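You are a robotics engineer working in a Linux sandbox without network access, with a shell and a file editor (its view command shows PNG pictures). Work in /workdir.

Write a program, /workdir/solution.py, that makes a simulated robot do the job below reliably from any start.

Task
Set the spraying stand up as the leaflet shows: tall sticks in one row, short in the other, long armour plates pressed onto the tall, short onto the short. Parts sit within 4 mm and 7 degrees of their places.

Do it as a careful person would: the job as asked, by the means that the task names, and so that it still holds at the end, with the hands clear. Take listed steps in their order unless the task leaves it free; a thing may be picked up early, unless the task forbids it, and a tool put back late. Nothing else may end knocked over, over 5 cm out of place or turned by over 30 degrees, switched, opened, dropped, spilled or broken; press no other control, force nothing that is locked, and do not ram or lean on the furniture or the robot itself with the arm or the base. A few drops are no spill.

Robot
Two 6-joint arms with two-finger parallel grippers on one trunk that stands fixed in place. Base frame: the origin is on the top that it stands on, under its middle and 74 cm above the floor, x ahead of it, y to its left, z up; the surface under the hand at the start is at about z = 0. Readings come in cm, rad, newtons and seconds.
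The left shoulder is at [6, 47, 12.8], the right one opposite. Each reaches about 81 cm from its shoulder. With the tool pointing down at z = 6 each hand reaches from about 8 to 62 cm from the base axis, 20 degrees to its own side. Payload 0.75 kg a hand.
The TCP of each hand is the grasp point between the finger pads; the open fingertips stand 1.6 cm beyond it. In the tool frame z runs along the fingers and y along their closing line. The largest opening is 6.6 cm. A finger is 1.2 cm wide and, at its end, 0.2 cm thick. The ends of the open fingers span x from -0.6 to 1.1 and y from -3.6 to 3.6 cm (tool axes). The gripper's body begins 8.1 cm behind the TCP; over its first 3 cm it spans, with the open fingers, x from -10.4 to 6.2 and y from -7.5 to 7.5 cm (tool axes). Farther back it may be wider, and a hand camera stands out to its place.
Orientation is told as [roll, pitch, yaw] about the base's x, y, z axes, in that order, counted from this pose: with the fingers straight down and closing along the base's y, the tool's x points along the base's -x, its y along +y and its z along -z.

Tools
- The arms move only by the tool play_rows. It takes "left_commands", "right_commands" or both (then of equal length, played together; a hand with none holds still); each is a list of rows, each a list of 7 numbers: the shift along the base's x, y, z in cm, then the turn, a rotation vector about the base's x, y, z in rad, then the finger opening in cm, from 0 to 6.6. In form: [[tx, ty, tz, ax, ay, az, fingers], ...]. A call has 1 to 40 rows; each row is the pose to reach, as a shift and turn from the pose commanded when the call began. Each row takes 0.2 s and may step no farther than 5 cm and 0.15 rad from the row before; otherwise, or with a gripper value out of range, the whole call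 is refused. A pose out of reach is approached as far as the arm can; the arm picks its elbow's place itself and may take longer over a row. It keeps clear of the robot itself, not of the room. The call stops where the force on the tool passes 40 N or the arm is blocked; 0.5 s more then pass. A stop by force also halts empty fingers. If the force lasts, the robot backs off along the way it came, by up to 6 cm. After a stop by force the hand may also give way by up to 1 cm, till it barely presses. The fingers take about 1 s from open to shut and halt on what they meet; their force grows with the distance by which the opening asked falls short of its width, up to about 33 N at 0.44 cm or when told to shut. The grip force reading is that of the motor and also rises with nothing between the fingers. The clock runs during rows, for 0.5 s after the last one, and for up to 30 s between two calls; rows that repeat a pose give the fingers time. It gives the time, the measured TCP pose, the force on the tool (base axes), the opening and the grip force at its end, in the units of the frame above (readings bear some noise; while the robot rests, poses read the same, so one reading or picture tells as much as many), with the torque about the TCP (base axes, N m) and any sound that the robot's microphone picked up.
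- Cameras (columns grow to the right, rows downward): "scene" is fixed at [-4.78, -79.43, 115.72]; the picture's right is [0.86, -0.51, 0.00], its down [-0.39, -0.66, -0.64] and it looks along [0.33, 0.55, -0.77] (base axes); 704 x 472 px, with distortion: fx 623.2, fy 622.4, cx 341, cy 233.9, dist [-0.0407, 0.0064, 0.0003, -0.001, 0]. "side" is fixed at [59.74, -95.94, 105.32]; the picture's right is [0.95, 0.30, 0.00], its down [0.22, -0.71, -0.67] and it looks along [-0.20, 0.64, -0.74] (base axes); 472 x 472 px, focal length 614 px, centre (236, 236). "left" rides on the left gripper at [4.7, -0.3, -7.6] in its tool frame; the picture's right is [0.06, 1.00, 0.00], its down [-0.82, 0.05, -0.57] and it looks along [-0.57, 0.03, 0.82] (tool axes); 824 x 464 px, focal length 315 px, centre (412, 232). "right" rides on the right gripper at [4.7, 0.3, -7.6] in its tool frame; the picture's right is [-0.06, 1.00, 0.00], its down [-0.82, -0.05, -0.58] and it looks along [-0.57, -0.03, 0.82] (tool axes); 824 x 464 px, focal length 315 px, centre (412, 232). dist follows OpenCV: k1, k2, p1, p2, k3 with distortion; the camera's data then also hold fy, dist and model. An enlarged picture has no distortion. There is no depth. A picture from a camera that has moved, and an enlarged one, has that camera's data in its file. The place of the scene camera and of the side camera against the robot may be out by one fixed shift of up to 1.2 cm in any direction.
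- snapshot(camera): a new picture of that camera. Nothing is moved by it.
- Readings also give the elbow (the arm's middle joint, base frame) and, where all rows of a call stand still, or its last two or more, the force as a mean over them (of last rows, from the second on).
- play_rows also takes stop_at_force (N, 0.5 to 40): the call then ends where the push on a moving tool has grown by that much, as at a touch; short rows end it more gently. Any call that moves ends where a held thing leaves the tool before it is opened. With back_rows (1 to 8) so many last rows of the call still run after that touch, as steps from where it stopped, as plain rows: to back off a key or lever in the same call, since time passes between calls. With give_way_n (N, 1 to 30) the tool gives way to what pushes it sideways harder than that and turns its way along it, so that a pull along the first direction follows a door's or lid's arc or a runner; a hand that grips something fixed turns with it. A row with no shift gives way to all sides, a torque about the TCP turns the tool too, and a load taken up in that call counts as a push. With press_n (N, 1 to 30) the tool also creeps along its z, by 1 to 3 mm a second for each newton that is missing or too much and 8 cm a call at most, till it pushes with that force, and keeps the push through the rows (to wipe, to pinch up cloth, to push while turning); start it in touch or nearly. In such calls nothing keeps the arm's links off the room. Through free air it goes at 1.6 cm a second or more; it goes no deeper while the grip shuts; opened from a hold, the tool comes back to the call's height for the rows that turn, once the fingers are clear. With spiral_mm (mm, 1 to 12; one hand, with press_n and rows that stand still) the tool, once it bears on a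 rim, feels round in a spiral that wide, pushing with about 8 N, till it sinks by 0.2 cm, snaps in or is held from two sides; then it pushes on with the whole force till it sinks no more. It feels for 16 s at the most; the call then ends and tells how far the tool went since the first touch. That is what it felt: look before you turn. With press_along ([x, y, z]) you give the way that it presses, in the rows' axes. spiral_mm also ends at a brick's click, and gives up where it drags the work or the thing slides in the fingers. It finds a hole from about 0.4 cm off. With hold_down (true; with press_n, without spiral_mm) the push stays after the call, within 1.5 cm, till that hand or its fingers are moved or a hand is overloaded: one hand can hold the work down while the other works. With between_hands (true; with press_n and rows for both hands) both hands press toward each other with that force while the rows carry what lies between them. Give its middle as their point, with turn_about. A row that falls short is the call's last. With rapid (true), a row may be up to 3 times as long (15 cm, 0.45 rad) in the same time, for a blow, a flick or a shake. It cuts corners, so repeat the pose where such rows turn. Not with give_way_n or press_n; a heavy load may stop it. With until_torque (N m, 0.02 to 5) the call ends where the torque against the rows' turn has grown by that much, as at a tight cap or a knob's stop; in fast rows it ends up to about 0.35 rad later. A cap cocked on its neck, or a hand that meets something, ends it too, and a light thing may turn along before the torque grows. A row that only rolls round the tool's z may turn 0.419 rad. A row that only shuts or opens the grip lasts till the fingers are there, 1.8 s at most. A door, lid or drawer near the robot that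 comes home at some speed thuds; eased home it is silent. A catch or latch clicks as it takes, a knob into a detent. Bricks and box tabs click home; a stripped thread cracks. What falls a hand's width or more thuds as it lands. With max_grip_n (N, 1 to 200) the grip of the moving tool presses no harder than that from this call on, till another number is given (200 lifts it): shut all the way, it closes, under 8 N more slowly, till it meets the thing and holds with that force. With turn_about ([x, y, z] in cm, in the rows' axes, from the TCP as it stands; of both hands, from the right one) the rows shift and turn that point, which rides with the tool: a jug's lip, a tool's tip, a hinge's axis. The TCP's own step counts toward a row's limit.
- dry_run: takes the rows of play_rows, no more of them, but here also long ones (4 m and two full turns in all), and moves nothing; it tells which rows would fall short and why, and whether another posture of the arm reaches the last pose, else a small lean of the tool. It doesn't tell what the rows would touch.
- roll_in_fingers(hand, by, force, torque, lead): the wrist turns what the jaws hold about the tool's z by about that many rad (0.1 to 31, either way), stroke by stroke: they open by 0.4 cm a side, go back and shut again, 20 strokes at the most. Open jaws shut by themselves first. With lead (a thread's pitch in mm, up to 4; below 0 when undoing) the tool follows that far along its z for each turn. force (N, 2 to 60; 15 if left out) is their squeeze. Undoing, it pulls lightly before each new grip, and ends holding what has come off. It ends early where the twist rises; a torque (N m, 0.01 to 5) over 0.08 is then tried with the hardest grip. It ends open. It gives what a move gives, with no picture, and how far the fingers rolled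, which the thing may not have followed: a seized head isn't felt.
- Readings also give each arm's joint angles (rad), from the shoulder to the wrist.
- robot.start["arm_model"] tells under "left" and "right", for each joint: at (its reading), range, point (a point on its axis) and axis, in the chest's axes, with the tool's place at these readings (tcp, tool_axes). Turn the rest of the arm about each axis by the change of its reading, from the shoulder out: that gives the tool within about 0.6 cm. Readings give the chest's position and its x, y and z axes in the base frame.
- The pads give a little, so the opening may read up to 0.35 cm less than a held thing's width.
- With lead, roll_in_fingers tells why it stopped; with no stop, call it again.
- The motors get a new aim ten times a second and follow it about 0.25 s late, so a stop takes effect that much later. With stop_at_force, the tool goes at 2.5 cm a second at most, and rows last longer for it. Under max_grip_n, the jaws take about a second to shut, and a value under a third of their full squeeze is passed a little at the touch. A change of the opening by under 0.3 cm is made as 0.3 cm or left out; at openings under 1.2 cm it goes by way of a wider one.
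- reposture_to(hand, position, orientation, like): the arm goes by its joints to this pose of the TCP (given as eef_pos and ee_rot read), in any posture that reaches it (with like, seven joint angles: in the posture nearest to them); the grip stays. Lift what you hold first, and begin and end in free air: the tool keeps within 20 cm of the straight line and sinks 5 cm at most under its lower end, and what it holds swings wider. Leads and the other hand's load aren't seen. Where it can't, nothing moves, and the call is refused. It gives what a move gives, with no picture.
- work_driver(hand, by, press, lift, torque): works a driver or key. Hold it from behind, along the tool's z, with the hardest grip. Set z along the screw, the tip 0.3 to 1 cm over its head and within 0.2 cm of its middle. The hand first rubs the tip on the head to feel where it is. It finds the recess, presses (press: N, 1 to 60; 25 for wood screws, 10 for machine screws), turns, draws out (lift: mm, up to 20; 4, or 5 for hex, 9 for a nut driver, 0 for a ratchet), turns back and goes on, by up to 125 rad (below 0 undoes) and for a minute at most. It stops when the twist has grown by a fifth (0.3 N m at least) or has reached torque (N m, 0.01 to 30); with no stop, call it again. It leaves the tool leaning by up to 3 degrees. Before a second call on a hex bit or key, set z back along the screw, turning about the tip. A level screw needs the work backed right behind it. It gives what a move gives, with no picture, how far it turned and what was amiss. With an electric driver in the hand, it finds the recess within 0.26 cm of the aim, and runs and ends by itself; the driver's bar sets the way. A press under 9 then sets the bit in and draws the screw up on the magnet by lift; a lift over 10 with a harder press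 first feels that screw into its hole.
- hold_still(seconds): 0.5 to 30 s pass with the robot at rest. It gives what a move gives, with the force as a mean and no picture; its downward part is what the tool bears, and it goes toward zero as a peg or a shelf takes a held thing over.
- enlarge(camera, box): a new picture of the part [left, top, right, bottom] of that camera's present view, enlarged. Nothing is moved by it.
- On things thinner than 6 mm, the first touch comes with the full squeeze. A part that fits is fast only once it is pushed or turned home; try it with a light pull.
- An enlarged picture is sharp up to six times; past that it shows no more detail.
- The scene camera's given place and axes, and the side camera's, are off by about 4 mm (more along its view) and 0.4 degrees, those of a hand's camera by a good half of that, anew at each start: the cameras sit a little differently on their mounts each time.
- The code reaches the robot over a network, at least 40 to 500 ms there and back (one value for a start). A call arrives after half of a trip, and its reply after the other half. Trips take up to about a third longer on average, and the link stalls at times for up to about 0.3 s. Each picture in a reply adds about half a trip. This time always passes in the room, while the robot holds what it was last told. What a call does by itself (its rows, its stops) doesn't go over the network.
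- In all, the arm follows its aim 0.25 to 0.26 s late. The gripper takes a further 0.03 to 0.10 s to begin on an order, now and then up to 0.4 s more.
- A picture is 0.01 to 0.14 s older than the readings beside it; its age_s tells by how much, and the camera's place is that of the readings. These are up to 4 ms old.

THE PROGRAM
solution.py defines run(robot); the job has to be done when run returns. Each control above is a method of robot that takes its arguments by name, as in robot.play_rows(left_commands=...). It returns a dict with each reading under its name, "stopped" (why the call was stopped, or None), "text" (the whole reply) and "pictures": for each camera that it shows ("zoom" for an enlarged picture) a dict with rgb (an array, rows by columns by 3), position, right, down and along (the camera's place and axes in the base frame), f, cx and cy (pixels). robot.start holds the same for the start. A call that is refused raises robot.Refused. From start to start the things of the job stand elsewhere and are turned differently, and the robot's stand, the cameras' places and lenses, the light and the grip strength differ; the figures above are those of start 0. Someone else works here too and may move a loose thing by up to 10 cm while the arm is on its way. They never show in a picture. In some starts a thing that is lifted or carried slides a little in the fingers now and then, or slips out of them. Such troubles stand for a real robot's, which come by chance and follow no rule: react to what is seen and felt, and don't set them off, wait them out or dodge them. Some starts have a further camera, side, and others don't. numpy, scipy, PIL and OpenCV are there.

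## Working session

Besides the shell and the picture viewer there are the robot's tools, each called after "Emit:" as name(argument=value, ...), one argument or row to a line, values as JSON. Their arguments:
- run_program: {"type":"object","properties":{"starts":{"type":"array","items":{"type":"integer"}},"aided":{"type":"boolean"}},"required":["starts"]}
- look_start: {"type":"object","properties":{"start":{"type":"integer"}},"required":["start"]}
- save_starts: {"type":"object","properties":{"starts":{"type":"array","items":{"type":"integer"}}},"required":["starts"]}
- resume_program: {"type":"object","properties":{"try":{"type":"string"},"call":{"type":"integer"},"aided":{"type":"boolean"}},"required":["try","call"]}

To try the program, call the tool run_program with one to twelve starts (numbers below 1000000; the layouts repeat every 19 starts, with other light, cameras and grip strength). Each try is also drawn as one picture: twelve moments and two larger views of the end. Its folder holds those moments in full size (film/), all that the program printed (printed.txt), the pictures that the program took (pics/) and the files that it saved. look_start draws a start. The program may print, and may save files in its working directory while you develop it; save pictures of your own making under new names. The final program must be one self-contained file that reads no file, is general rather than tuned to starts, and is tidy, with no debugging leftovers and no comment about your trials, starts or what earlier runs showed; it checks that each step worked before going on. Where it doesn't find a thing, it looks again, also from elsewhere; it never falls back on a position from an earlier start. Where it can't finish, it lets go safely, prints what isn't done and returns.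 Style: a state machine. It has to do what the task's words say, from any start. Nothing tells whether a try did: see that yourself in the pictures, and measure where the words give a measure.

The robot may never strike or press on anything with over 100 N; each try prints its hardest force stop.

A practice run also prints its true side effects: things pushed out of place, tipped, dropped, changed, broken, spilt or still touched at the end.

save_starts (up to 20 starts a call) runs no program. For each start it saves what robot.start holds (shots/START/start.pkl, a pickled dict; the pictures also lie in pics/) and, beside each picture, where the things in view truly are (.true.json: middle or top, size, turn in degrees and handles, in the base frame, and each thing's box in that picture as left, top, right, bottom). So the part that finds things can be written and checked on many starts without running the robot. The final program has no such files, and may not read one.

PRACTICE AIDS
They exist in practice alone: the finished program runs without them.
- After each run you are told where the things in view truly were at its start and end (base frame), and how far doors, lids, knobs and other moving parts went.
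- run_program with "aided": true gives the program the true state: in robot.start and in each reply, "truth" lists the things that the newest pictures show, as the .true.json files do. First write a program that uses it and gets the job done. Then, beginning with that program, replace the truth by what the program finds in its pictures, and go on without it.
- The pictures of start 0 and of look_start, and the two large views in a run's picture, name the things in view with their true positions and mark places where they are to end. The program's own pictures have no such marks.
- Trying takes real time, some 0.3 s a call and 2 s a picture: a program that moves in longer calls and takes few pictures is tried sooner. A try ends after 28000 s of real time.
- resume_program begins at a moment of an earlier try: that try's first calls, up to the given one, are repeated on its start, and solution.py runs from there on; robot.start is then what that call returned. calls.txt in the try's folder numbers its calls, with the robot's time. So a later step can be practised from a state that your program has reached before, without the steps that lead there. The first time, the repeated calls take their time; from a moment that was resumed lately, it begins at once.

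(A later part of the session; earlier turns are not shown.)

```bash
cd /workdir; cat src/90_job.py; cat dev/fault3.py
```

```text
# -------------------------------------------------------- the state machine

class State(enum.Enum):
    ORIENT = "calibrate the arms and find the fixtures"
    CHOOSE = "decide which part goes where next"
    SEARCH = "look for parts that are not accounted for"
    SHOVE = "push a lying stick to where the hand has room"
    APPROACH = "hover over the part and measure it"
    GRIP = "close the fingers on the part"
    CARRY = "bring the part over its place"
    ALIGN = "line the part up just above its place"
    INSERT = "put a stick into its hole"
    PRESS = "press a plate onto its stick"
    SET_DOWN = "lay a part on the mat"
    LAY_ASIDE = "get rid of a part that is held badly"
    RELEASE = "let go and draw back"
    CHECK = "see that the part is where it was put"
    THUMB = "press a stiff plate home with the shut fingers"
    TURN = "turn a mounted plate into line"
    INSPECT = "look over the whole stand"
    RECOVER = "get clear after a step went wrong"
    FINISH = "park the arms and report"


class Job:
    # Tool poses for the first looks, for the left arm: offset from the mat's middle, yaw and lean in degrees.
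    SURVEY = [((0, 37, 25), -90, -10), ((-8, 25, 22), 0, -15), ((-10, 20, 20), -180, -5),
              ((4, 17, 20), -70, 5), ((-6, 22, 17), -45, 20), ((6, 32, 20), 40, 0)]
    MAX_TROUBLES, MAX_SEARCHES, MAX_INSPECTIONS, MAX_STATES = 40, 14, 16, 1200
    MAX_FAILURES = 5
    MAX_TOUCH_UPS = {State.THUMB: 3, State.TURN: 12}
    MAX_SHOVES = 12
    SKEW_TOLERANCE = 3.5 * DEG

    def __init__(self, robot):
        self.robot = robot
        self.random = np.random.default_rng(0)
        self.balance = {name: white_balance(picture["rgb"]) for name, picture in robot.start["pictures"].items()}
        self.world = self.locator = self.arm = None
        self.leg = self.stroke = self.hold = self.place = self.goal = None
        self.twist, self.opening = np.eye(4), WIDE_OPEN
        self.troubles = self.searches = self.shoves = self.inspections = 0
        self.cleared, self.inspected, self.touch_ups = set(), set(), collections.Counter()

    def run(self):
        state = State.ORIENT
        for _ in range(self.MAX_STATES):
            state = self.step(state)
            if state is State.FINISH or self.troubles > self.MAX_TROUBLES:
                break
        if self.hold:
            self.step(State.LAY_ASIDE)
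        self.step(State.FINISH)

    def step(self, state):
        try:
            return getattr(self, state.name.lower())()
        except (Trouble, ValueError, self.robot.Refused) as trouble:
            print(f"Could not {state.value}: {trouble}")
            self.troubles += 1
            return State.FINISH if state is State.ORIENT else State.RECOVER

    # Looking and moving

    def look(self):
        name = self.arm.name
        picture = self.robot.snapshot(camera=name)["pictures"][name]
        if self.balance[name] is None:
            self.balance[name] = white_balance(picture["rgb"])
        view = View(picture, next(cast for cast in (self.balance[name], *self.balance.values()) if cast is not None))
        view.marks = self.locator.locate(self.arm, view)
        return view

    def try_travel(self, T, opening=None):
        """Takes the tool to the pose T, if there is a free way; empty fingers open so far."""
        arm = self.arm
        balls = self.hold.balls() if self.hold else hand_balls(max(arm.opening, opening))
        waypoints = Room(self.world, arm).path(arm.joints_for(T), balls)
        if waypoints is not None:
            arm.grip = arm.grip if self.hold else opening
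            arm.move(waypoints)
        return waypoints is not None

    def travel(self, T, opening=None):
        if not self.try_travel(T, opening):
            raise Trouble(f"there is no free way for the {self.arm.name} arm")

    def park(self):
        self.travel(pose(self.arm.kin.shoulder + (27, 0, 11), tool_rotation(0, 10 * DEG)), self.arm.grip)

    def use(self, arm):
        """Makes this arm the one at work; the other one waits at its own side."""
        if self.arm not in (None, arm):
            self.park()
        self.arm = arm

    def look_at(self, points, weights):
        vantage = find_vantage(self.world, points, weights, self.arm, self.random)
        if vantage is None:
            raise Trouble("no arm can get a view")
        self.use(vantage[0])
        self.travel(vantage[1], WIDE_OPEN)
        return self.look()

    def seek_mat(self):
        """Seeks the mat with the fixed cameras and, failing that, with those on the hands and in new pictures."""
        pictures = dict(self.robot.start["pictures"])
        for cameras in 2 * [("scene", "side"), ("left", "right")]:
            names = [name for name in cameras if self.balance.get(name) is not None]
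            mat = find_mat([View(pictures[name], self.balance[name]) for name in names]) if names else None
            if mat is not None:
                return mat
            pictures.update({name: self.robot.snapshot(camera=name)["pictures"][name] for name in names})
        raise Trouble("the mat does not show")

    def survey(self, arm, jitter):
        self.use(arm)
        views = []
        for shift, yaw, lean in self.SURVEY:
            position = self.world.mat[:3, 3] + np.multiply(shift, (1, arm.side, 1))
            position[:2] += self.random.uniform(-jitter, jitter, 2)
            self.travel(pose(position, tool_rotation(yaw * arm.side * DEG, lean * DEG)), WIDE_OPEN)
            views.append(self.look())
        return [view for view in views if view.marks]

    def find_fixtures(self, views):
        """Seeks the stand, the racks and the leaflet in these views; tells whether stand and racks are known now."""
        world = self.world
        if not self.locator.stand_known:
            stand = find_stand(views, world.mat)
            if stand is None:
                return False
            world.calibration.x[:3], self.locator.stand_known = stand, True
        for kind in (TALL_STICK, SHORT_STICK):
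            rack = None if kind in world.racks else find_rack(views, world.mat, kind)
            if rack is not None:
                world.add_rack(kind, rack, views)
        world.leaflet = find_leaflet(views, world.mat)
        return len(world.racks) == 2

    def measure_hold(self, strict=True):
        """Looks how the part sits in the fingers; unless strict, it is enough that they feel it."""
        view = self.look()
        if self.hold.lost or (not self.hold.measure(view, self.world) and strict):
            raise Trouble(f"the {self.hold.kind.name} does not show in the fingers")
        return view

    def place_pose(self):
        """The pose in which the held part is to be let go."""
        return (self.world.seat(*self.place.mount) if self.place.mount else self.place.T) @ self.twist

    def over_place(self, height):
        """The point so far above where the held part's foot is to end."""
        return apply(self.place_pose(), (height - self.hold.kind.half[2]) * EZ)

    def miss(self):
        """How far the held part's foot is beside its place, and how far above it."""
        gap = apply(self.arm.tool, self.hold.foot) - self.over_place(0)
        return np.linalg.norm(gap[:2]), gap[2]

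    def check_on_pin(self):
        """Looks whether the held plate sits squarely on its stick."""
        hold = self.hold
        self.world.scan(self.measure_hold())
        if self.miss()[1] < -0.4:
            self.world.strike_off((hold.kind.stick, self.place.mount[1]))
        if not self.world.is_ready(hold.kind, self.place):
            raise Trouble(f"the {hold.kind.name} finds no stick under it")
        if not is_near(self.arm.tool @ hold.T, self.place_pose(), 0.5, 10 * DEG):
            raise Trouble(f"the {hold.kind.name} does not go onto its pin")

    def bring_over(self, place):
        """Carries the held part over this place, if that is ready for it and in reach."""
        hold, room = self.hold, Room(self.world, self.arm)
        grasps = Grasps([(inv(hold.T), hold.width, 0.0, hold.firm)])
        reach = Reach([room], hold.kind, place, grasps, (0,) if place.mount or place.in_hole else hold.kind.SETTLING)
        reach.check(0, 0)
        if np.isinf(reach.best[0, 0]) or not self.world.is_ready(hold.kind, place):
            return False
        chosen, self.opening = reach.choices[0, 0]
        self.place, self.twist = place, inv(place.T) @ chosen
        return self.try_travel(shifted(chosen @ inv(hold.T), LIFT * EZ))

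    def reach_mounted(self, T):
        """Hovers over the mounted plate in question as if it had the pose T; returns the leg that grips it so."""
        part = self.world.mounted[self.place.mount]
        self.inspected.clear()
        self.leg = leg = find_handle(self.world, part, Place(T, in_hole=True))
        if leg is None:
            raise Trouble(f"the {part.kind.name} is out of reach")
        self.use(leg.arm)
        self.travel(backed(T @ leg.grasp, BACK_OFF), leg.opening)
        self.look()
        return leg

    # Choosing

    def blocked_later(self):
        """A leg that moves a plate from where the growing rows would wall it in, or None."""
        world, later = self.world, copy.copy(self.world)
        stand = Solids([(world.calibration.stand, (*STAND_HALF, STAND_TOP))])
        for part in world.loose:
            kind, earlier = part.kind, list(STEPS)[:list(STEPS).index(part.kind)]
            pending = {place.mount: Part(other, place.T) for other in earlier for place in world.open_places(other)}
            if isinstance(kind, Stick) or not pending or part in self.cleared or stand.distance(part.centre) > 5.9:
                continue
            later.loose = [other for other in world.loose if other.kind not in earlier]
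            later.mounted = {**world.mounted, **pending}
            now, then = (Planner(state, kind, [part]).route(state.resting_places(kind), direct=True)
                         for state in (world, later))
            if now and (then is None or then.cost > now.cost + 1.5) and part.failures < 3:
                return Planner(world, kind, [part]).route(world.resting_places(kind, upright=True)) or now
            self.cleared.add(part)
        return None

    def next_leg(self, kind):
        """The next leg towards the place that is begun or, else, the one that is hardest to fill."""
        world = self.world
        parts = [part for part in world.loose if part.kind is kind and part.failures < self.MAX_FAILURES]
        planner = Planner(world, kind, parts)
        places = [place for place in world.open_places(kind) if world.is_free(kind, place.T)]
        for choice in ([place for place in places if place.mount == self.goal], places):
            routes = [(leg, place) for place in choice for leg in [planner.route([place])] if leg]
            if routes:
                leg, place = max(routes, key=lambda route: route[0].cost)
                self.goal = place.mount
                return leg
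        for part in world.loose:
            if not all(world.is_free(kind, place.T, only=part) for place in world.open_places(kind)):
                return Planner(world, part.kind, [part]).route(world.resting_places(part.kind))
        return None

    def next_stroke(self):
        """A lying stick that can be pushed along, the arm for it and its first and last pose; or None."""
        lying = [part for part in self.world.loose if isinstance(part.kind, Stick) and not part.upright]
        return next(((part, *stroke) for part in lying for stroke in [find_shove(self.world, part)] if stroke), None)

    def touch_up(self):
        """The state that sets right a mounted plate which is not home or not in line, or None."""
        for mount, part in self.world.mounted.items():
            needs = {State.THUMB: not part.home, State.TURN: abs(self.world.skew(mount)) > self.SKEW_TOLERANCE}
            for state, most in self.MAX_TOUCH_UPS.items():
                if isinstance(part.kind, Plate) and needs[state] and self.touch_ups[part, state] < most:
                    self.touch_ups[part, state] += 1
                    self.place = Place(self.world.seat(*mount), mount=mount)
                    return state
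        return None

    # States

    def orient(self):
        mat = self.seek_mat()
        calibration = Calibration(("left", "right"), np.r_[mat[:2, 3], 0])
        arms = [Arm(self.robot, name, calibration) for name in ("left", "right")]
        self.world, self.locator, self.arm = World(calibration, mat, arms), Locator(calibration, mat, arms), arms[1]
        views = {arm: [] for arm in arms}
        for turn, arm in enumerate(3 * arms):
            views[arm] = views[arm][-3:] + self.survey(arm, 3.0 * (turn > 1))
            seen = sum(views.values(), [])
            if min(map(len, views.values())) >= 3 and self.find_fixtures(seen):
                self.world.suspect()
                for view in seen:
                    self.world.scan(view)
                return State.CHOOSE
        raise Trouble("the stand or a rack of sticks does not show")

    def choose(self):
        world, self.leg = self.world, None
        kind = next((kind for kind in STEPS if world.open_places(kind)), None)
        state = self.touch_up()
        if state or kind is None:
            return state or State.INSPECT
        if any(world.missing(kind) > 0 for kind in STEPS) and self.searches < self.MAX_SEARCHES:
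            return State.SEARCH
        self.leg = self.blocked_later() or self.next_leg(kind)
        if self.leg:
            return State.APPROACH
        self.stroke = self.next_stroke() if self.shoves < self.MAX_SHOVES else None
        if self.stroke:
            return State.SHOVE
        self.searches, self.troubles = 0, self.troubles + 5
        world.loose = [part for part in world.loose if part.kind.colour != kind.colour]
        world.suspect()
        raise Trouble(f"no {kind.name} is in sight and in reach")

    def search(self):
        world = self.world
        self.searches += 1
        doubtful = [part.centre + 0.7 * EZ for part in world.loose if isinstance(part.kind, Plate)
                    and part.best_scale < (17 if world.missing(part.kind) < 0 else 12)]
        world.scan(self.look_at(np.vstack([world.cells, *doubtful]), np.r_[world.unseen + 1e-6, [3.0] * len(doubtful)]))
        if all(world.missing(kind) <= 0 for kind in STEPS):
            self.searches = 0
        return State.CHOOSE

    def shove(self):
        world, (part, arm, start, end) = self.world, self.stroke
        self.shoves += 1
        self.inspected.clear()
        self.use(arm)
        self.travel(backed(start, BACK_OFF), 0.0)
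        before = part.T
        if not world.study(part, self.look()):
            world.forget(part)
            raise Trouble(f"the {part.kind.name} does not show where it was")
        if np.linalg.norm(part.centre - before[:3, 3]) < 0.45 and abs(part.T[:3, 2] @ before[:3, 2]) > np.cos(5 * DEG):
            if arm.settle(start, TIPS) > 0.7:
                raise Trouble(f"the fingers do not get down behind the {part.kind.name}")
            self.searches = 0
            world.forget(part)
            arm.glide(end, speed=0.3)
            arm.glide(backed(arm.tool, BACK_OFF))
            world.scan(self.look())
        return State.CHOOSE

    def approach(self):
        leg, world = self.leg, self.world
        part, kind = leg.part, leg.part.kind
        part.failures += 0.4
        self.inspected.clear()
        self.use(leg.arm)
        for _ in range(3):
            hover = backed(part.T @ leg.grasp, BACK_OFF)
            self.travel(hover, leg.opening)
            view = self.look()
            if not world.study(part, view):
                world.forget(part)
                raise Trouble(f"the {kind.name} does not show where it was")
            world.scan(view)
            leg.opening = Room(world, self.arm, part).opening_for(part.T @ leg.grasp, leg.width)
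            if part not in world.loose or part.kind is not kind or leg.opening is None:
                break
            if is_near(hover, backed(part.T @ leg.grasp, BACK_OFF), 1.0, 8 * DEG):
                return State.GRIP
        return State.CHOOSE

    def grip(self):
        leg, arm, part = self.leg, self.arm, self.leg.part
        part.failures += 0.6
        arm.grip, before = leg.opening, part.T
        arm.glide(backed(part.T @ leg.grasp, 2.2))
        if not self.world.study(part, self.look()) or not is_near(before, part.T, 0.6, 10 * DEG):
            raise Trouble(f"the {part.kind.name} is not where it was")
        if arm.settle(part.T @ leg.grasp, Hold.PADS[:3, 3]) > 0.5:
            raise Trouble(f"the fingers do not get down to the {part.kind.name}")
        hold = Hold(arm, part, leg.width)
        arm.set_grip(0)
        if not leg.width - 0.45 < arm.opening < leg.width + 0.6:
            raise Trouble(f"the fingers closed to {arm.opening} cm on a {part.kind.name}")
        self.hold, self.place, self.twist = hold, leg.place, np.eye(4)
        self.world.loose.remove(part)
        if self.world.is_sunk(part.kind, part.T):
            arm.creep(hold.pinch, part.centre * [1, 1, 0] + (apply(arm.tool, hold.pinch)[2] + 1.2) * EZ, stride=0.65)
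        for tool in Room(self.world, arm).way_up(hold, part.centre[2] + LIFT - apply(arm.tool, hold.T[:3, 3])[2]):
            arm.glide(tool, speed=1.0)
        return State.CARRY

    def carry(self):
        hold, world, goal = self.hold, self.world, self.leg.place
        hold.attempts += 1
        if hold.attempts > 9:
            return State.LAY_ASIDE
        self.measure_hold(strict=False)
        places = [goal] + (world.open_places(hold.kind) if goal.mount else []) if hold.attempts <= 6 else []
        return State.ALIGN if any(map(self.bring_over, places + world.resting_places(hold.kind))) else State.LAY_ASIDE

    def align(self):
        hold, arm, place = self.hold, self.arm, self.place
        before = hold.T
        self.world.scan(self.measure_hold(strict=False))
        if not is_near(before, hold.T, 0.8, 8 * DEG) or not self.world.is_ready(hold.kind, place):
            return State.CARRY
        if not (place.mount or place.in_hole):
            return State.SET_DOWN
        if np.linalg.norm(offset(self.place_pose(), arm.tool @ hold.T)[3:]) > 2 * DEG or self.miss()[0] > 0.5:
            arm.glide(shifted(self.place_pose() @ inv(hold.T), (LIFT - 0.3) * EZ), speed=1.0)
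        stick = isinstance(hold.kind, Stick)
        arm.creep(hold.foot, self.over_place(0.4 + (Stick.PEG if stick else Stick.PIN)), stride=0.7)
        for _ in range(3):
            self.measure_hold()
            if self.miss()[0] < 0.17:
                return State.INSERT if stick else State.PRESS
            arm.trim(hold.foot, self.over_place(0))
        raise Trouble(f"the {hold.kind.name} does not come over its place")

    def insert(self):
        """The stick is led all the way in and set plumb, so that it neither falls nor springs when it is let go."""
        hold, arm = self.hold, self.arm
        self.world.calibration.loosen_stand()
        arm.creep(hold.foot, self.over_place(Stick.PEG - 0.8))
        self.measure_hold()
        aside, height = self.miss()
        if aside > 0.4 or height > Stick.PEG - 0.35:
            raise Trouble(f"the {hold.kind.name} misses its hole")
        target = self.over_place(np.linalg.norm(hold.pinch - hold.foot) - 0.05)
        arm.creep(hold.pinch, target)
        arm.trim(hold.pinch, target, tolerance=0.14)
        return State.RELEASE

    def press(self):
        hold, arm = self.hold, self.arm
        self.world.calibration.loosen_stand()
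        arm.creep(hold.foot, self.over_place(0))
        if not hold.snapped:
            self.check_on_pin()
            for _ in arm.push(hold.foot, self.over_place(0.25)[2], (6, 9, 12, 15, 18, 20, 22, 24, 26)):
                if hold.snapped or not -0.45 < self.miss()[1] < 0.65:
                    break
            arm.relax()
        if not hold.snapped:
            self.check_on_pin()
        hold.part.home = hold.snapped
        return State.RELEASE

    def set_down(self):
        self.arm.settle(shifted(self.place_pose() @ inv(self.hold.T), 0.08 * EZ), self.hold.T[:3, 3])
        return State.RELEASE

    def lay_aside(self):
        arm, hold = self.arm, self.hold
        tool = next((tool for tool in find_drops(self.world, hold) if self.try_travel(shifted(tool, LIFT * EZ))), None)
        self.look()
        if tool is None:
            below = [shifted(arm.tool, -depth * EZ) for depth in np.arange(0, 30, 0.2)]
            gaps = np.minimum(*Room(self.world, arm).gaps(arm.joints_for(below), hold.balls()))
            tool = below[np.argmin(gaps > 0.2)]
        arm.settle(tool, hold.T[:3, 3])
        arm.set_grip(arm.opening + 1.5)
        self.hold, self.searches = None, 0
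        self.world.suspect(apply(arm.tool, hold.T[:3, 3]))
        arm.glide(backed(arm.tool, BACK_OFF))
        self.world.scan(self.look())
        return State.CHOOSE

    def release(self):
        arm, part, place = self.arm, self.hold.part, self.place
        self.hold = self.leg = None
        part.T, part.sights, part.failures = place.T, [], 0
        if place.mount:
            self.world.mounted[place.mount] = part
        else:
            self.world.loose.append(part)
        arm.set_grip(self.opening)
        arm.glide(backed(arm.tool, BACK_OFF))
        return State.CHECK

    def check(self):
        view = self.look()
        if self.place.mount:
            self.world.verify(self.place.mount, view)
        self.world.scan(view)
        return State.CHOOSE

    def thumb(self):
        leg = self.reach_mounted(self.place.T)
        arm, part, seat, snaps = self.arm, leg.part, self.world.seat(*self.place.mount), self.arm.snaps
        arm.set_grip(0)
        tool, top = seat @ leg.grasp, apply(seat, part.kind.half * EZ)
        tip = min(finger_corners(0, 1, FINGER[:1])[::2], key=lambda corner: apply(tool, corner)[2])
        arm.glide(shifted(tool, top + 1.4 * EZ - apply(tool, tip)), speed=1.0)
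        arm.trim(tip, top)
        arm.creep(tip, top + 0.6 * EZ)
        if np.linalg.norm((apply(arm.tool, tip) - top)[:2]) > 0.35:
            raise Trouble(f"the fingers do not come over the {part.kind.name}")
        try:
            for _ in arm.push(tip, top[2] + 0.2, range(8, 37, 4)):
                if arm.snaps > snaps or apply(arm.tool, tip)[2] < top[2] - 0.6:
                    break
            arm.relax()
        finally:
            part.home = arm.snaps > snaps
        arm.glide(shifted(backed(arm.tool, BACK_OFF - 2), EZ))
        arm.set_grip(WIDE_OPEN)
        return State.CHECK

    def turn(self):
        """Fingers that shut on a plate's sides turn it, with its stick, into line with themselves."""
        mount = self.place.mount
        skew = self.world.skew(mount)
        twist = flat_pose(0, 0, skew - np.clip(skew, -20 * DEG, 20 * DEG))
        leg = self.reach_mounted(self.place.T @ twist)
        arm, aim = self.arm, self.world.seat(*mount) @ twist
        arm.glide(backed(aim @ leg.grasp, 2.2))
        if arm.settle(aim @ leg.grasp, Hold.PADS[:3, 3]) > 0.4:
            raise Trouble(f"the fingers do not get round the {leg.part.kind.name}")
        arm.set_grip(0)
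        arm.set_grip(leg.opening)
        leg.part.T = aim
        arm.glide(backed(arm.tool, BACK_OFF))
        return State.CHECK

    def inspect(self):
        world = self.world
        waiting = [mount for mount in world.mounted if isinstance(mount[0], Plate) and mount not in self.inspected]
        if not waiting or self.inspections >= self.MAX_INSPECTIONS:
            return State.FINISH
        self.inspections += 1
        tops = np.array([world.seat(*mount)[:3, 3] + 0.8 * EZ for mount in waiting])
        view = self.look_at(tops, np.ones(len(tops)))
        self.inspected.update(mount for mount in waiting if world.verify(mount, view))
        return State.CHOOSE

    def recover(self):
        arm, hold = self.arm, self.hold
        if hold and not hold.lost:
            aside, height = self.miss()
            if hold.snapped and self.place.mount and aside < 2 and height < 1:
                hold.part.home = True
                return State.RELEASE
            if aside < 2 and height < LIFT - 0.5:
                arm.creep(hold.foot, apply(arm.tool, hold.foot) + (LIFT - max(height, 0)) * EZ)
            return State.CARRY
        if hold:
            self.hold, self.searches = None, 0
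            self.world.suspect(arm.tool[:3, 3])
        elif self.leg:
            self.world.failed_grasps.append((self.leg.arm, self.leg.part.T @ self.leg.grasp))
        arm.set_grip(max(arm.opening + 1.0, 3.0))
        hemmed_in = np.minimum(*Room(self.world, arm).gaps(arm.q, hand_balls(arm.opening))) < 1.5
        if hemmed_in and arm.kin.comfort(arm.joints_for(backed(arm.tool, 4.0))) > 0:
            arm.glide(backed(arm.tool, 4.0))
        self.world.scan(self.look())
        return State.CHOOSE

    def finish(self):
        mounted = self.world.mounted if self.world else {}
        undone = [f"{kind.name} {hole % 4 + 1}" for kind, holes in STEPS.items() for hole in holes
                  if (kind, hole) not in mounted or (isinstance(kind, Plate) and not (
                      mounted[kind, hole].home and abs(self.world.skew((kind, hole))) < 7 * DEG))]
        print("Not done: " + ", ".join(undone) if undone else "The stand is set up.")
        if self.arm:
            self.park()
        return State.FINISH


def run(robot):
    Job(robot).run()


class FaultJob(DevJob):
    """Practice only: lays a tall stick into the gutter behind the stand; it is needed last."""
    def __init__(s,robot):
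        super().__init__(robot)
        s.g=np.random.default_rng(7+int(abs(robot.start["left_eef_pos"][0])*1000+abs(robot.start['right_eef_pos'][1])*100))
        s.phase=0;s.y=s.g.uniform(-7,7);s.x=s.g.uniform(15.5,16.2);s.tries=0
        s.STOP=lambda s: s.phase==3 and not s.world.open_places(TALL_STICK) and s.state is State.CHECK
    def target(s): return Place(s.world.mat@pose((s.x,s.y,1.45),rot(EX*90*DEG*s.way)))
    def step(s,state):
        w=s.world
        if s.phase==0 and state is State.CHOOSE:
            s.tries+=1
            parts=[p for p in w.loose if p.kind is TALL_STICK];parts=[p for p in parts if not p.upright] or parts
            legs=[]
            for s.way in (1,-1):
                leg=Planner(w,TALL_STICK,parts).route([s.target()])
                if leg: legs.append((leg.cost,s.way,leg))
            if legs and s.tries<6:
                _,s.way,s.leg=min(legs,key=lambda l:l[0]);return State.APPROACH
            builtins.print('no gutter');return State.FINISH
        if s.phase==0 and state is State.RELEASE and np.linalg.norm(s.place.T[:3,3]-s.target().T[:3,3])<0.1:
            s.phase=1;s.note('## GUTTER')
        if s.phase==1 and state is State.CHOOSE:
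            if len(w.open_places(TALL_STICK))==1:
                s.phase=3;s.note('## NEEDED',[(apply(inv(w.mat),t['centre']),t['tilt']) for t in s.robot.last['truth'] if 'tall' in t['name'] and t['tilt']>40])
                for p in w.loose: p.failures=0
            else:
                parts=[p for p in w.loose if p.kind is TALL_STICK and p.upright]
                s.leg=Planner(w,TALL_STICK,parts).route(w.open_places(TALL_STICK));return State.APPROACH
        return super().step(state)
DevJob=FaultJob
Job.MAX_TROUBLES=20
```

```bash
cd /workdir; cat dev/lv.py; cat dev/dbg.py | head -120; cat dev/sheet.py; ls runs/047_start26 | head -20
```

```text
import pickle,numpy as np,sys,cv2,json,time
sys.path.insert(0,'/workdir/dev')
from lib import *
np.set_printoptions(precision=2,suppress=True,linewidth=200)
def mkview(e):
    v=View(e['p'],e['bal']);v.T=e['T'];v.tool=e['tool'];v.raw=e['p']['rgb'];v.tag=e.get('tag','');v.e=e
    if e['p']['f']<400: v.hide_fingers(e['opening'])
    return v
def load(run): return pickle.load(open(f'/workdir/runs/{run}/log.pkl','rb'))
def sheet(ims,n=2,scale=1,name='z'):
    ims=list(ims)
    while len(ims)%n: ims.append(ims[0]*0)
    im=np.vstack([np.hstack(ims[i:i+n]) for i in range(0,len(ims),n)])
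    if scale!=1: im=cv2.resize(im,None,fx=scale,fy=scale,interpolation=cv2.INTER_AREA)
    cv2.imwrite(f'/workdir/v/{name}.png',im[:,:,::-1])
def drawbox(im,v,T,half,col=(0,255,0),k=1,o=(0,0)):
    import itertools
    C=np.array(list(itertools.product((-1,1),repeat=3)))
    for i in range(8):
        for j in range(i):
            if np.abs(C[i]-C[j]).sum()==2:
                p=(v.project(apply(T,np.linspace(C[i],C[j],12)*half))-o+0.5)*k-0.5;p=p[np.isfinite(p).all(1)&(np.abs(p)<5000).all(1)]
                if len(p)>1: cv2.polylines(im,[(p*16).astype(np.int32)],False,col,1,cv2.LINE_AA,4)
def truth(s):
    import re
    out=[];on=False
    for l in open('/workdir/v/a1.txt'):
        if l.startswith('start'): on=int(l.split()[1])==s%19;continue
        if on:
            m=re.match(r'\s*(\w+) .*?(\w+) (\[.*?\]) (\[.*?\]) (\S+) (\S+)',l);out.append((m[1]+' '+m[2],np.array(eval(m[3])),float(m[5]),float(m[6]),eval(m[4])))
    return out
def mkworld(L):
    S=L[-1]['stand'];cal=Calibration(('left','right'),np.r_[S[:2,3],np.arctan2(S[1,0],S[0,0])])
    return World(cal,L[0]['mat'],[(6,47,0),(6,-47,0)])
KINDS={k.name:k for k in STEPS}
def load2(run):
    import glob,os
    L=load(run);P=sorted((f for f in glob.glob(f'/workdir/runs/{run}/pics/*.png') if not os.path.basename(f).startswith('000')),key=lambda f:int(os.path.basename(f).split('_')[0]))
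    assert len(P)>=len(L),(len(P),len(L))
    for e,f in zip(L,P): e['file']=f
    return L
def view2(e):
    p=json.load(open(e['file'][:-3]+'json'));p['rgb']=cv2.imread(e['file'])[:,:,::-1]
    v=View(p,e['bal']);v.T=e['T'];v.tool=e['tool'];v.raw=np.ascontiguousarray(p['rgb']);v.e=e;v.marks=e['marks'];v.hide_fingers(e['opening']);v.blend_label(e['mat']);return v
class FakeArm:
    def __init__(s,y): s.kin=type('K',(),dict(shoulder=np.array([6,y,12.8])))
def world2(e,parts=True):
    S=e['stand'];cal=Calibration(('left','right'),np.r_[S[:2,3],np.arctan2(S[1,0],S[0,0])])
    w=World(cal,e['mat'],[FakeArm(47),FakeArm(-47)]);w.racks={KINDS[k]:r for k,r in e['racks'].items()};w.leaflet=e['leaflet']
    if parts:
        w.loose=[Part(KINDS[k],T) for k,T in e['loose']];w.mounted={(KINDS[k],i):Part(KINDS[k],w.seat(KINDS[k],i)) for k,i in e['mounted']}
    return w
def to_true(e,start):
    T=truth(start);m=np.mean([t[1][:2] for t in T if 'stick' in t[0]],0)-[8.65,0]
    return flat_pose(*m,0)@inv(e['mat'])
def tname(t): n=t['name'].split();return n[0]+' '+n[-1]
def crop_draw(v,centre,half,k,draw):
    c=v.project(centre);o=np.maximum((c-half).astype(int),0);im=np.zeros((2*half,2*half,3),np.uint8);a=v.raw[o[1]:o[1]+2*half,o[0]:o[0]+2*half];im[:a.shape[0],:a.shape[1]]=a
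    im=cv2.resize(im,None,fx=k,fy=k,interpolation=cv2.INTER_CUBIC)
    def dots(P,col):
        for p in v.project(P):
            if np.isfinite(p).all(): cv2.circle(im,tuple(((p-o+.5)*k-.5).round().astype(int)),1,col,-1)
    draw(dots);return im
def outline_pts(kind,T,v): return apply(T,kind.outline(apply(inv(T),v.eye))[0])

def plot(x,y,c=None,xr=None,yr=None,title='',w=300,h=300):
    x,y=np.asarray(x,float),np.asarray(y,float);xr=xr or (np.nanmin(x),np.nanmax(x)+1e-9);yr=yr or (np.nanmin(y),np.nanmax(y)+1e-9)
    im=np.full((h,w,3),255,np.uint8);X=lambda v:int((v-xr[0])/(xr[1]-xr[0])*(w-1));Y=lambda v:int((yr[1]-v)/(yr[1]-yr[0])*(h-1))
    for v in np.linspace(*yr,9): cv2.line(im,(0,Y(v)),(w,Y(v)),(220,220,220))
    cv2.line(im,(X(0),0),(X(0),h),(150,150,150));cv2.line(im,(0,Y(0)),(w,Y(0)),(150,150,150));cv2.rectangle(im,(0,0),(w-1,h-1),(0,0,0))
    c=np.zeros(len(x)) if c is None else np.asarray(c,float);c=(c-c.min())/(np.ptp(c)+1e-9)
    for a,b,k in zip(x,y,c):
        if np.isfinite(a+b): cv2.circle(im,(X(a),Y(np.clip(b,*yr))),2,(int(255*k),60,int(255-255*k)),-1)
    cv2.putText(im,f'{title} y{yr[0]:.3g}..{yr[1]:.3g}',(4,14),0,0.45,(0,0,0),1,cv2.LINE_AA);return im
class FakeRobot:
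    def __init__(s,n): s.start=pickle.load(open(f'/workdir/shots/{n%19}/start.pkl','rb'))
def world3(e,st):
    """world with real arms at a log entry"""
    w=world2(e);w.calibration.x=e['x'].copy();r=FakeRobot(st);w.arms=[Arm(r,h,w.calibration) for h in('left','right')]
    for a in w.arms: a.q=a.kin.inverse(pose(a.kin.shoulder+(27,0,11),tool_rotation(0,10*DEG)))
    a=w.arms[e['arm']=='right'];a.q=e['q'];a.opening=e['opening'];return w,a
def yl(T):
    z=T[:3,2];y=T[:3,1];h=np.arctan2(-y[0],y[1]);d=np.array([np.cos(h),np.sin(h),0]);return f'{h/DEG:.0f}/{np.arctan2(z@d,-z[2])/DEG:.0f}'


import pickle,time,traceback,builtins
np.set_printoptions(precision=2,suppress=True,linewidth=200)
class Spy:
    def __init__(s,robot): s.r=robot; s.calls=[]; s.start=robot.start; s.Refused=robot.Refused; s.last=robot.start
    def __getattr__(s,n):
        f=getattr(s.r,n)
        def g(**k):
            r=f(**k); s.last=r; s.calls.append((n,k,{a:b for a,b in r.items() if a not in('pictures','text')})); return r
        return g
class DevJob(Job):
    STOP=None
    def __init__(s,robot):
        super().__init__(robot);s.log=[];s.f=open('trace.txt','w');s.state=None;s.t0=time.time()
    def note(s,*a): builtins.print(*a,file=s.f,flush=True)
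    def step(s,state):
        s.state=state;t=time.process_time();n=len(s.robot.calls)
        new=super().step(state)
        x=''
        if state is State.CHOOSE and new is State.APPROACH:
            l=s.leg;x=f'{l.arm.name} {l.part.kind.name} {l.part.centre} z{l.part.T[:3,2]} w{l.width} -> {l.place.mount[1] if l.place.mount else l.place.T[:3,3]} cost {l.cost:.1f} z{(l.part.T@l.grasp)[:3,2]}'
        if state in(State.ORIENT,State.SEARCH) and s.world: x=str([s.world.missing(k) for k in STEPS])
        if s.hold and hasattr(s.hold,'fit'): x+=f' hold {s.hold.T[:3,3]} found {s.hold.fit.found:.2f} seen {s.hold.fit.seen:.2f} miss {np.array(s.miss())}'
        if state is State.CHECK and s.place.mount in s.world.mounted: x=str(offset(s.world.seat(*s.place.mount),s.world.mounted[s.place.mount].T)*[1,1,1,57,57,57])+str(s.world.mounted[s.place.mount].home)
        s.note(f"{state.name}>{new.name} call {n}-{len(s.robot.calls)} look {len(s.log)} t {s.robot.last.get('t')} cpu {time.process_time()-t:.1f} {x}")
        if s.STOP and s.STOP(s): return State.FINISH
        return new
    def look(s):
        v=super().look();w=s.world;h=s.hold
        s.log.append(dict(state=s.state.name,call=len(s.robot.calls),arm=s.arm.name,T=v.T,tool=v.tool,q=s.arm.q,opening=s.arm.opening,marks=v.marks,stand=w.calibration.stand,mat=w.mat,bal=s.balance[s.arm.name],
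            racks={k.name:r for k,r in w.racks.items()},leaflet=w.leaflet,loose=[(p.kind.name,p.T) for p in w.loose],mounted=[(k.name,i) for k,i in w.mounted],hold=h and (h.kind.name,h.T,h.width),
            target=s.leg and (s.leg.part.kind.name,s.leg.part.T),truth=s.robot.last.get('truth'),x=w.calibration.x.copy()))
        return v
def run(robot):
    global print
    job=DevJob(Spy(robot));count=[0]
    def print(*a):
        job.note('##',*a)
        if isinstance(a[0],str) and a[0].startswith(('Could','Not','The')):
            count[0]+=1
            if count[0]<4 or not a[0].startswith('Could'): builtins.print(str(a[0]).split(': ',1)[-1][:70])
    try: job.run()
    except Exception: builtins.print(traceback.format_exc()[-700:]);job.note(traceback.format_exc())
    finally:
        pickle.dump(job.log,open('log.pkl','wb'));pickle.dump(job.robot.calls,open('calls.pkl','wb'));job.f.close()
        builtins.print('real',round(time.time()-job.t0),'cpu',round(time.process_time()),'troubles',job.troubles)
import sys,cv2,numpy as np,glob,os
run=sys.argv[1];ids=[int(x) for x in sys.argv[2].split(',')];cols=int(sys.argv[3]) if len(sys.argv)>3 else 3
ims=[]
for i in ids:
    f=[g for g in glob.glob(f'/workdir/runs/{run}/pics/*.png') if int(os.path.basename(g).split('_')[0])==i][0]
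    im=cv2.imread(f)[0:400,112:712];cv2.putText(im,os.path.basename(f)[:-4],(5,20),0,0.7,(0,255,255),2);ims.append(im)
while len(ims)%cols: ims.append(0*ims[0])
S=np.vstack([np.hstack(ims[k:k+cols]) for k in range(0,len(ims),cols)])
s=min(1,1600/S.shape[1]);cv2.imwrite('/workdir/v/sheet.png',cv2.resize(S,None,fx=s,fy=s,interpolation=cv2.INTER_AREA))
calls.pkl
calls.txt
film
film.png
log.pkl
pics
printed.txt
solution.py
trace.txt
```

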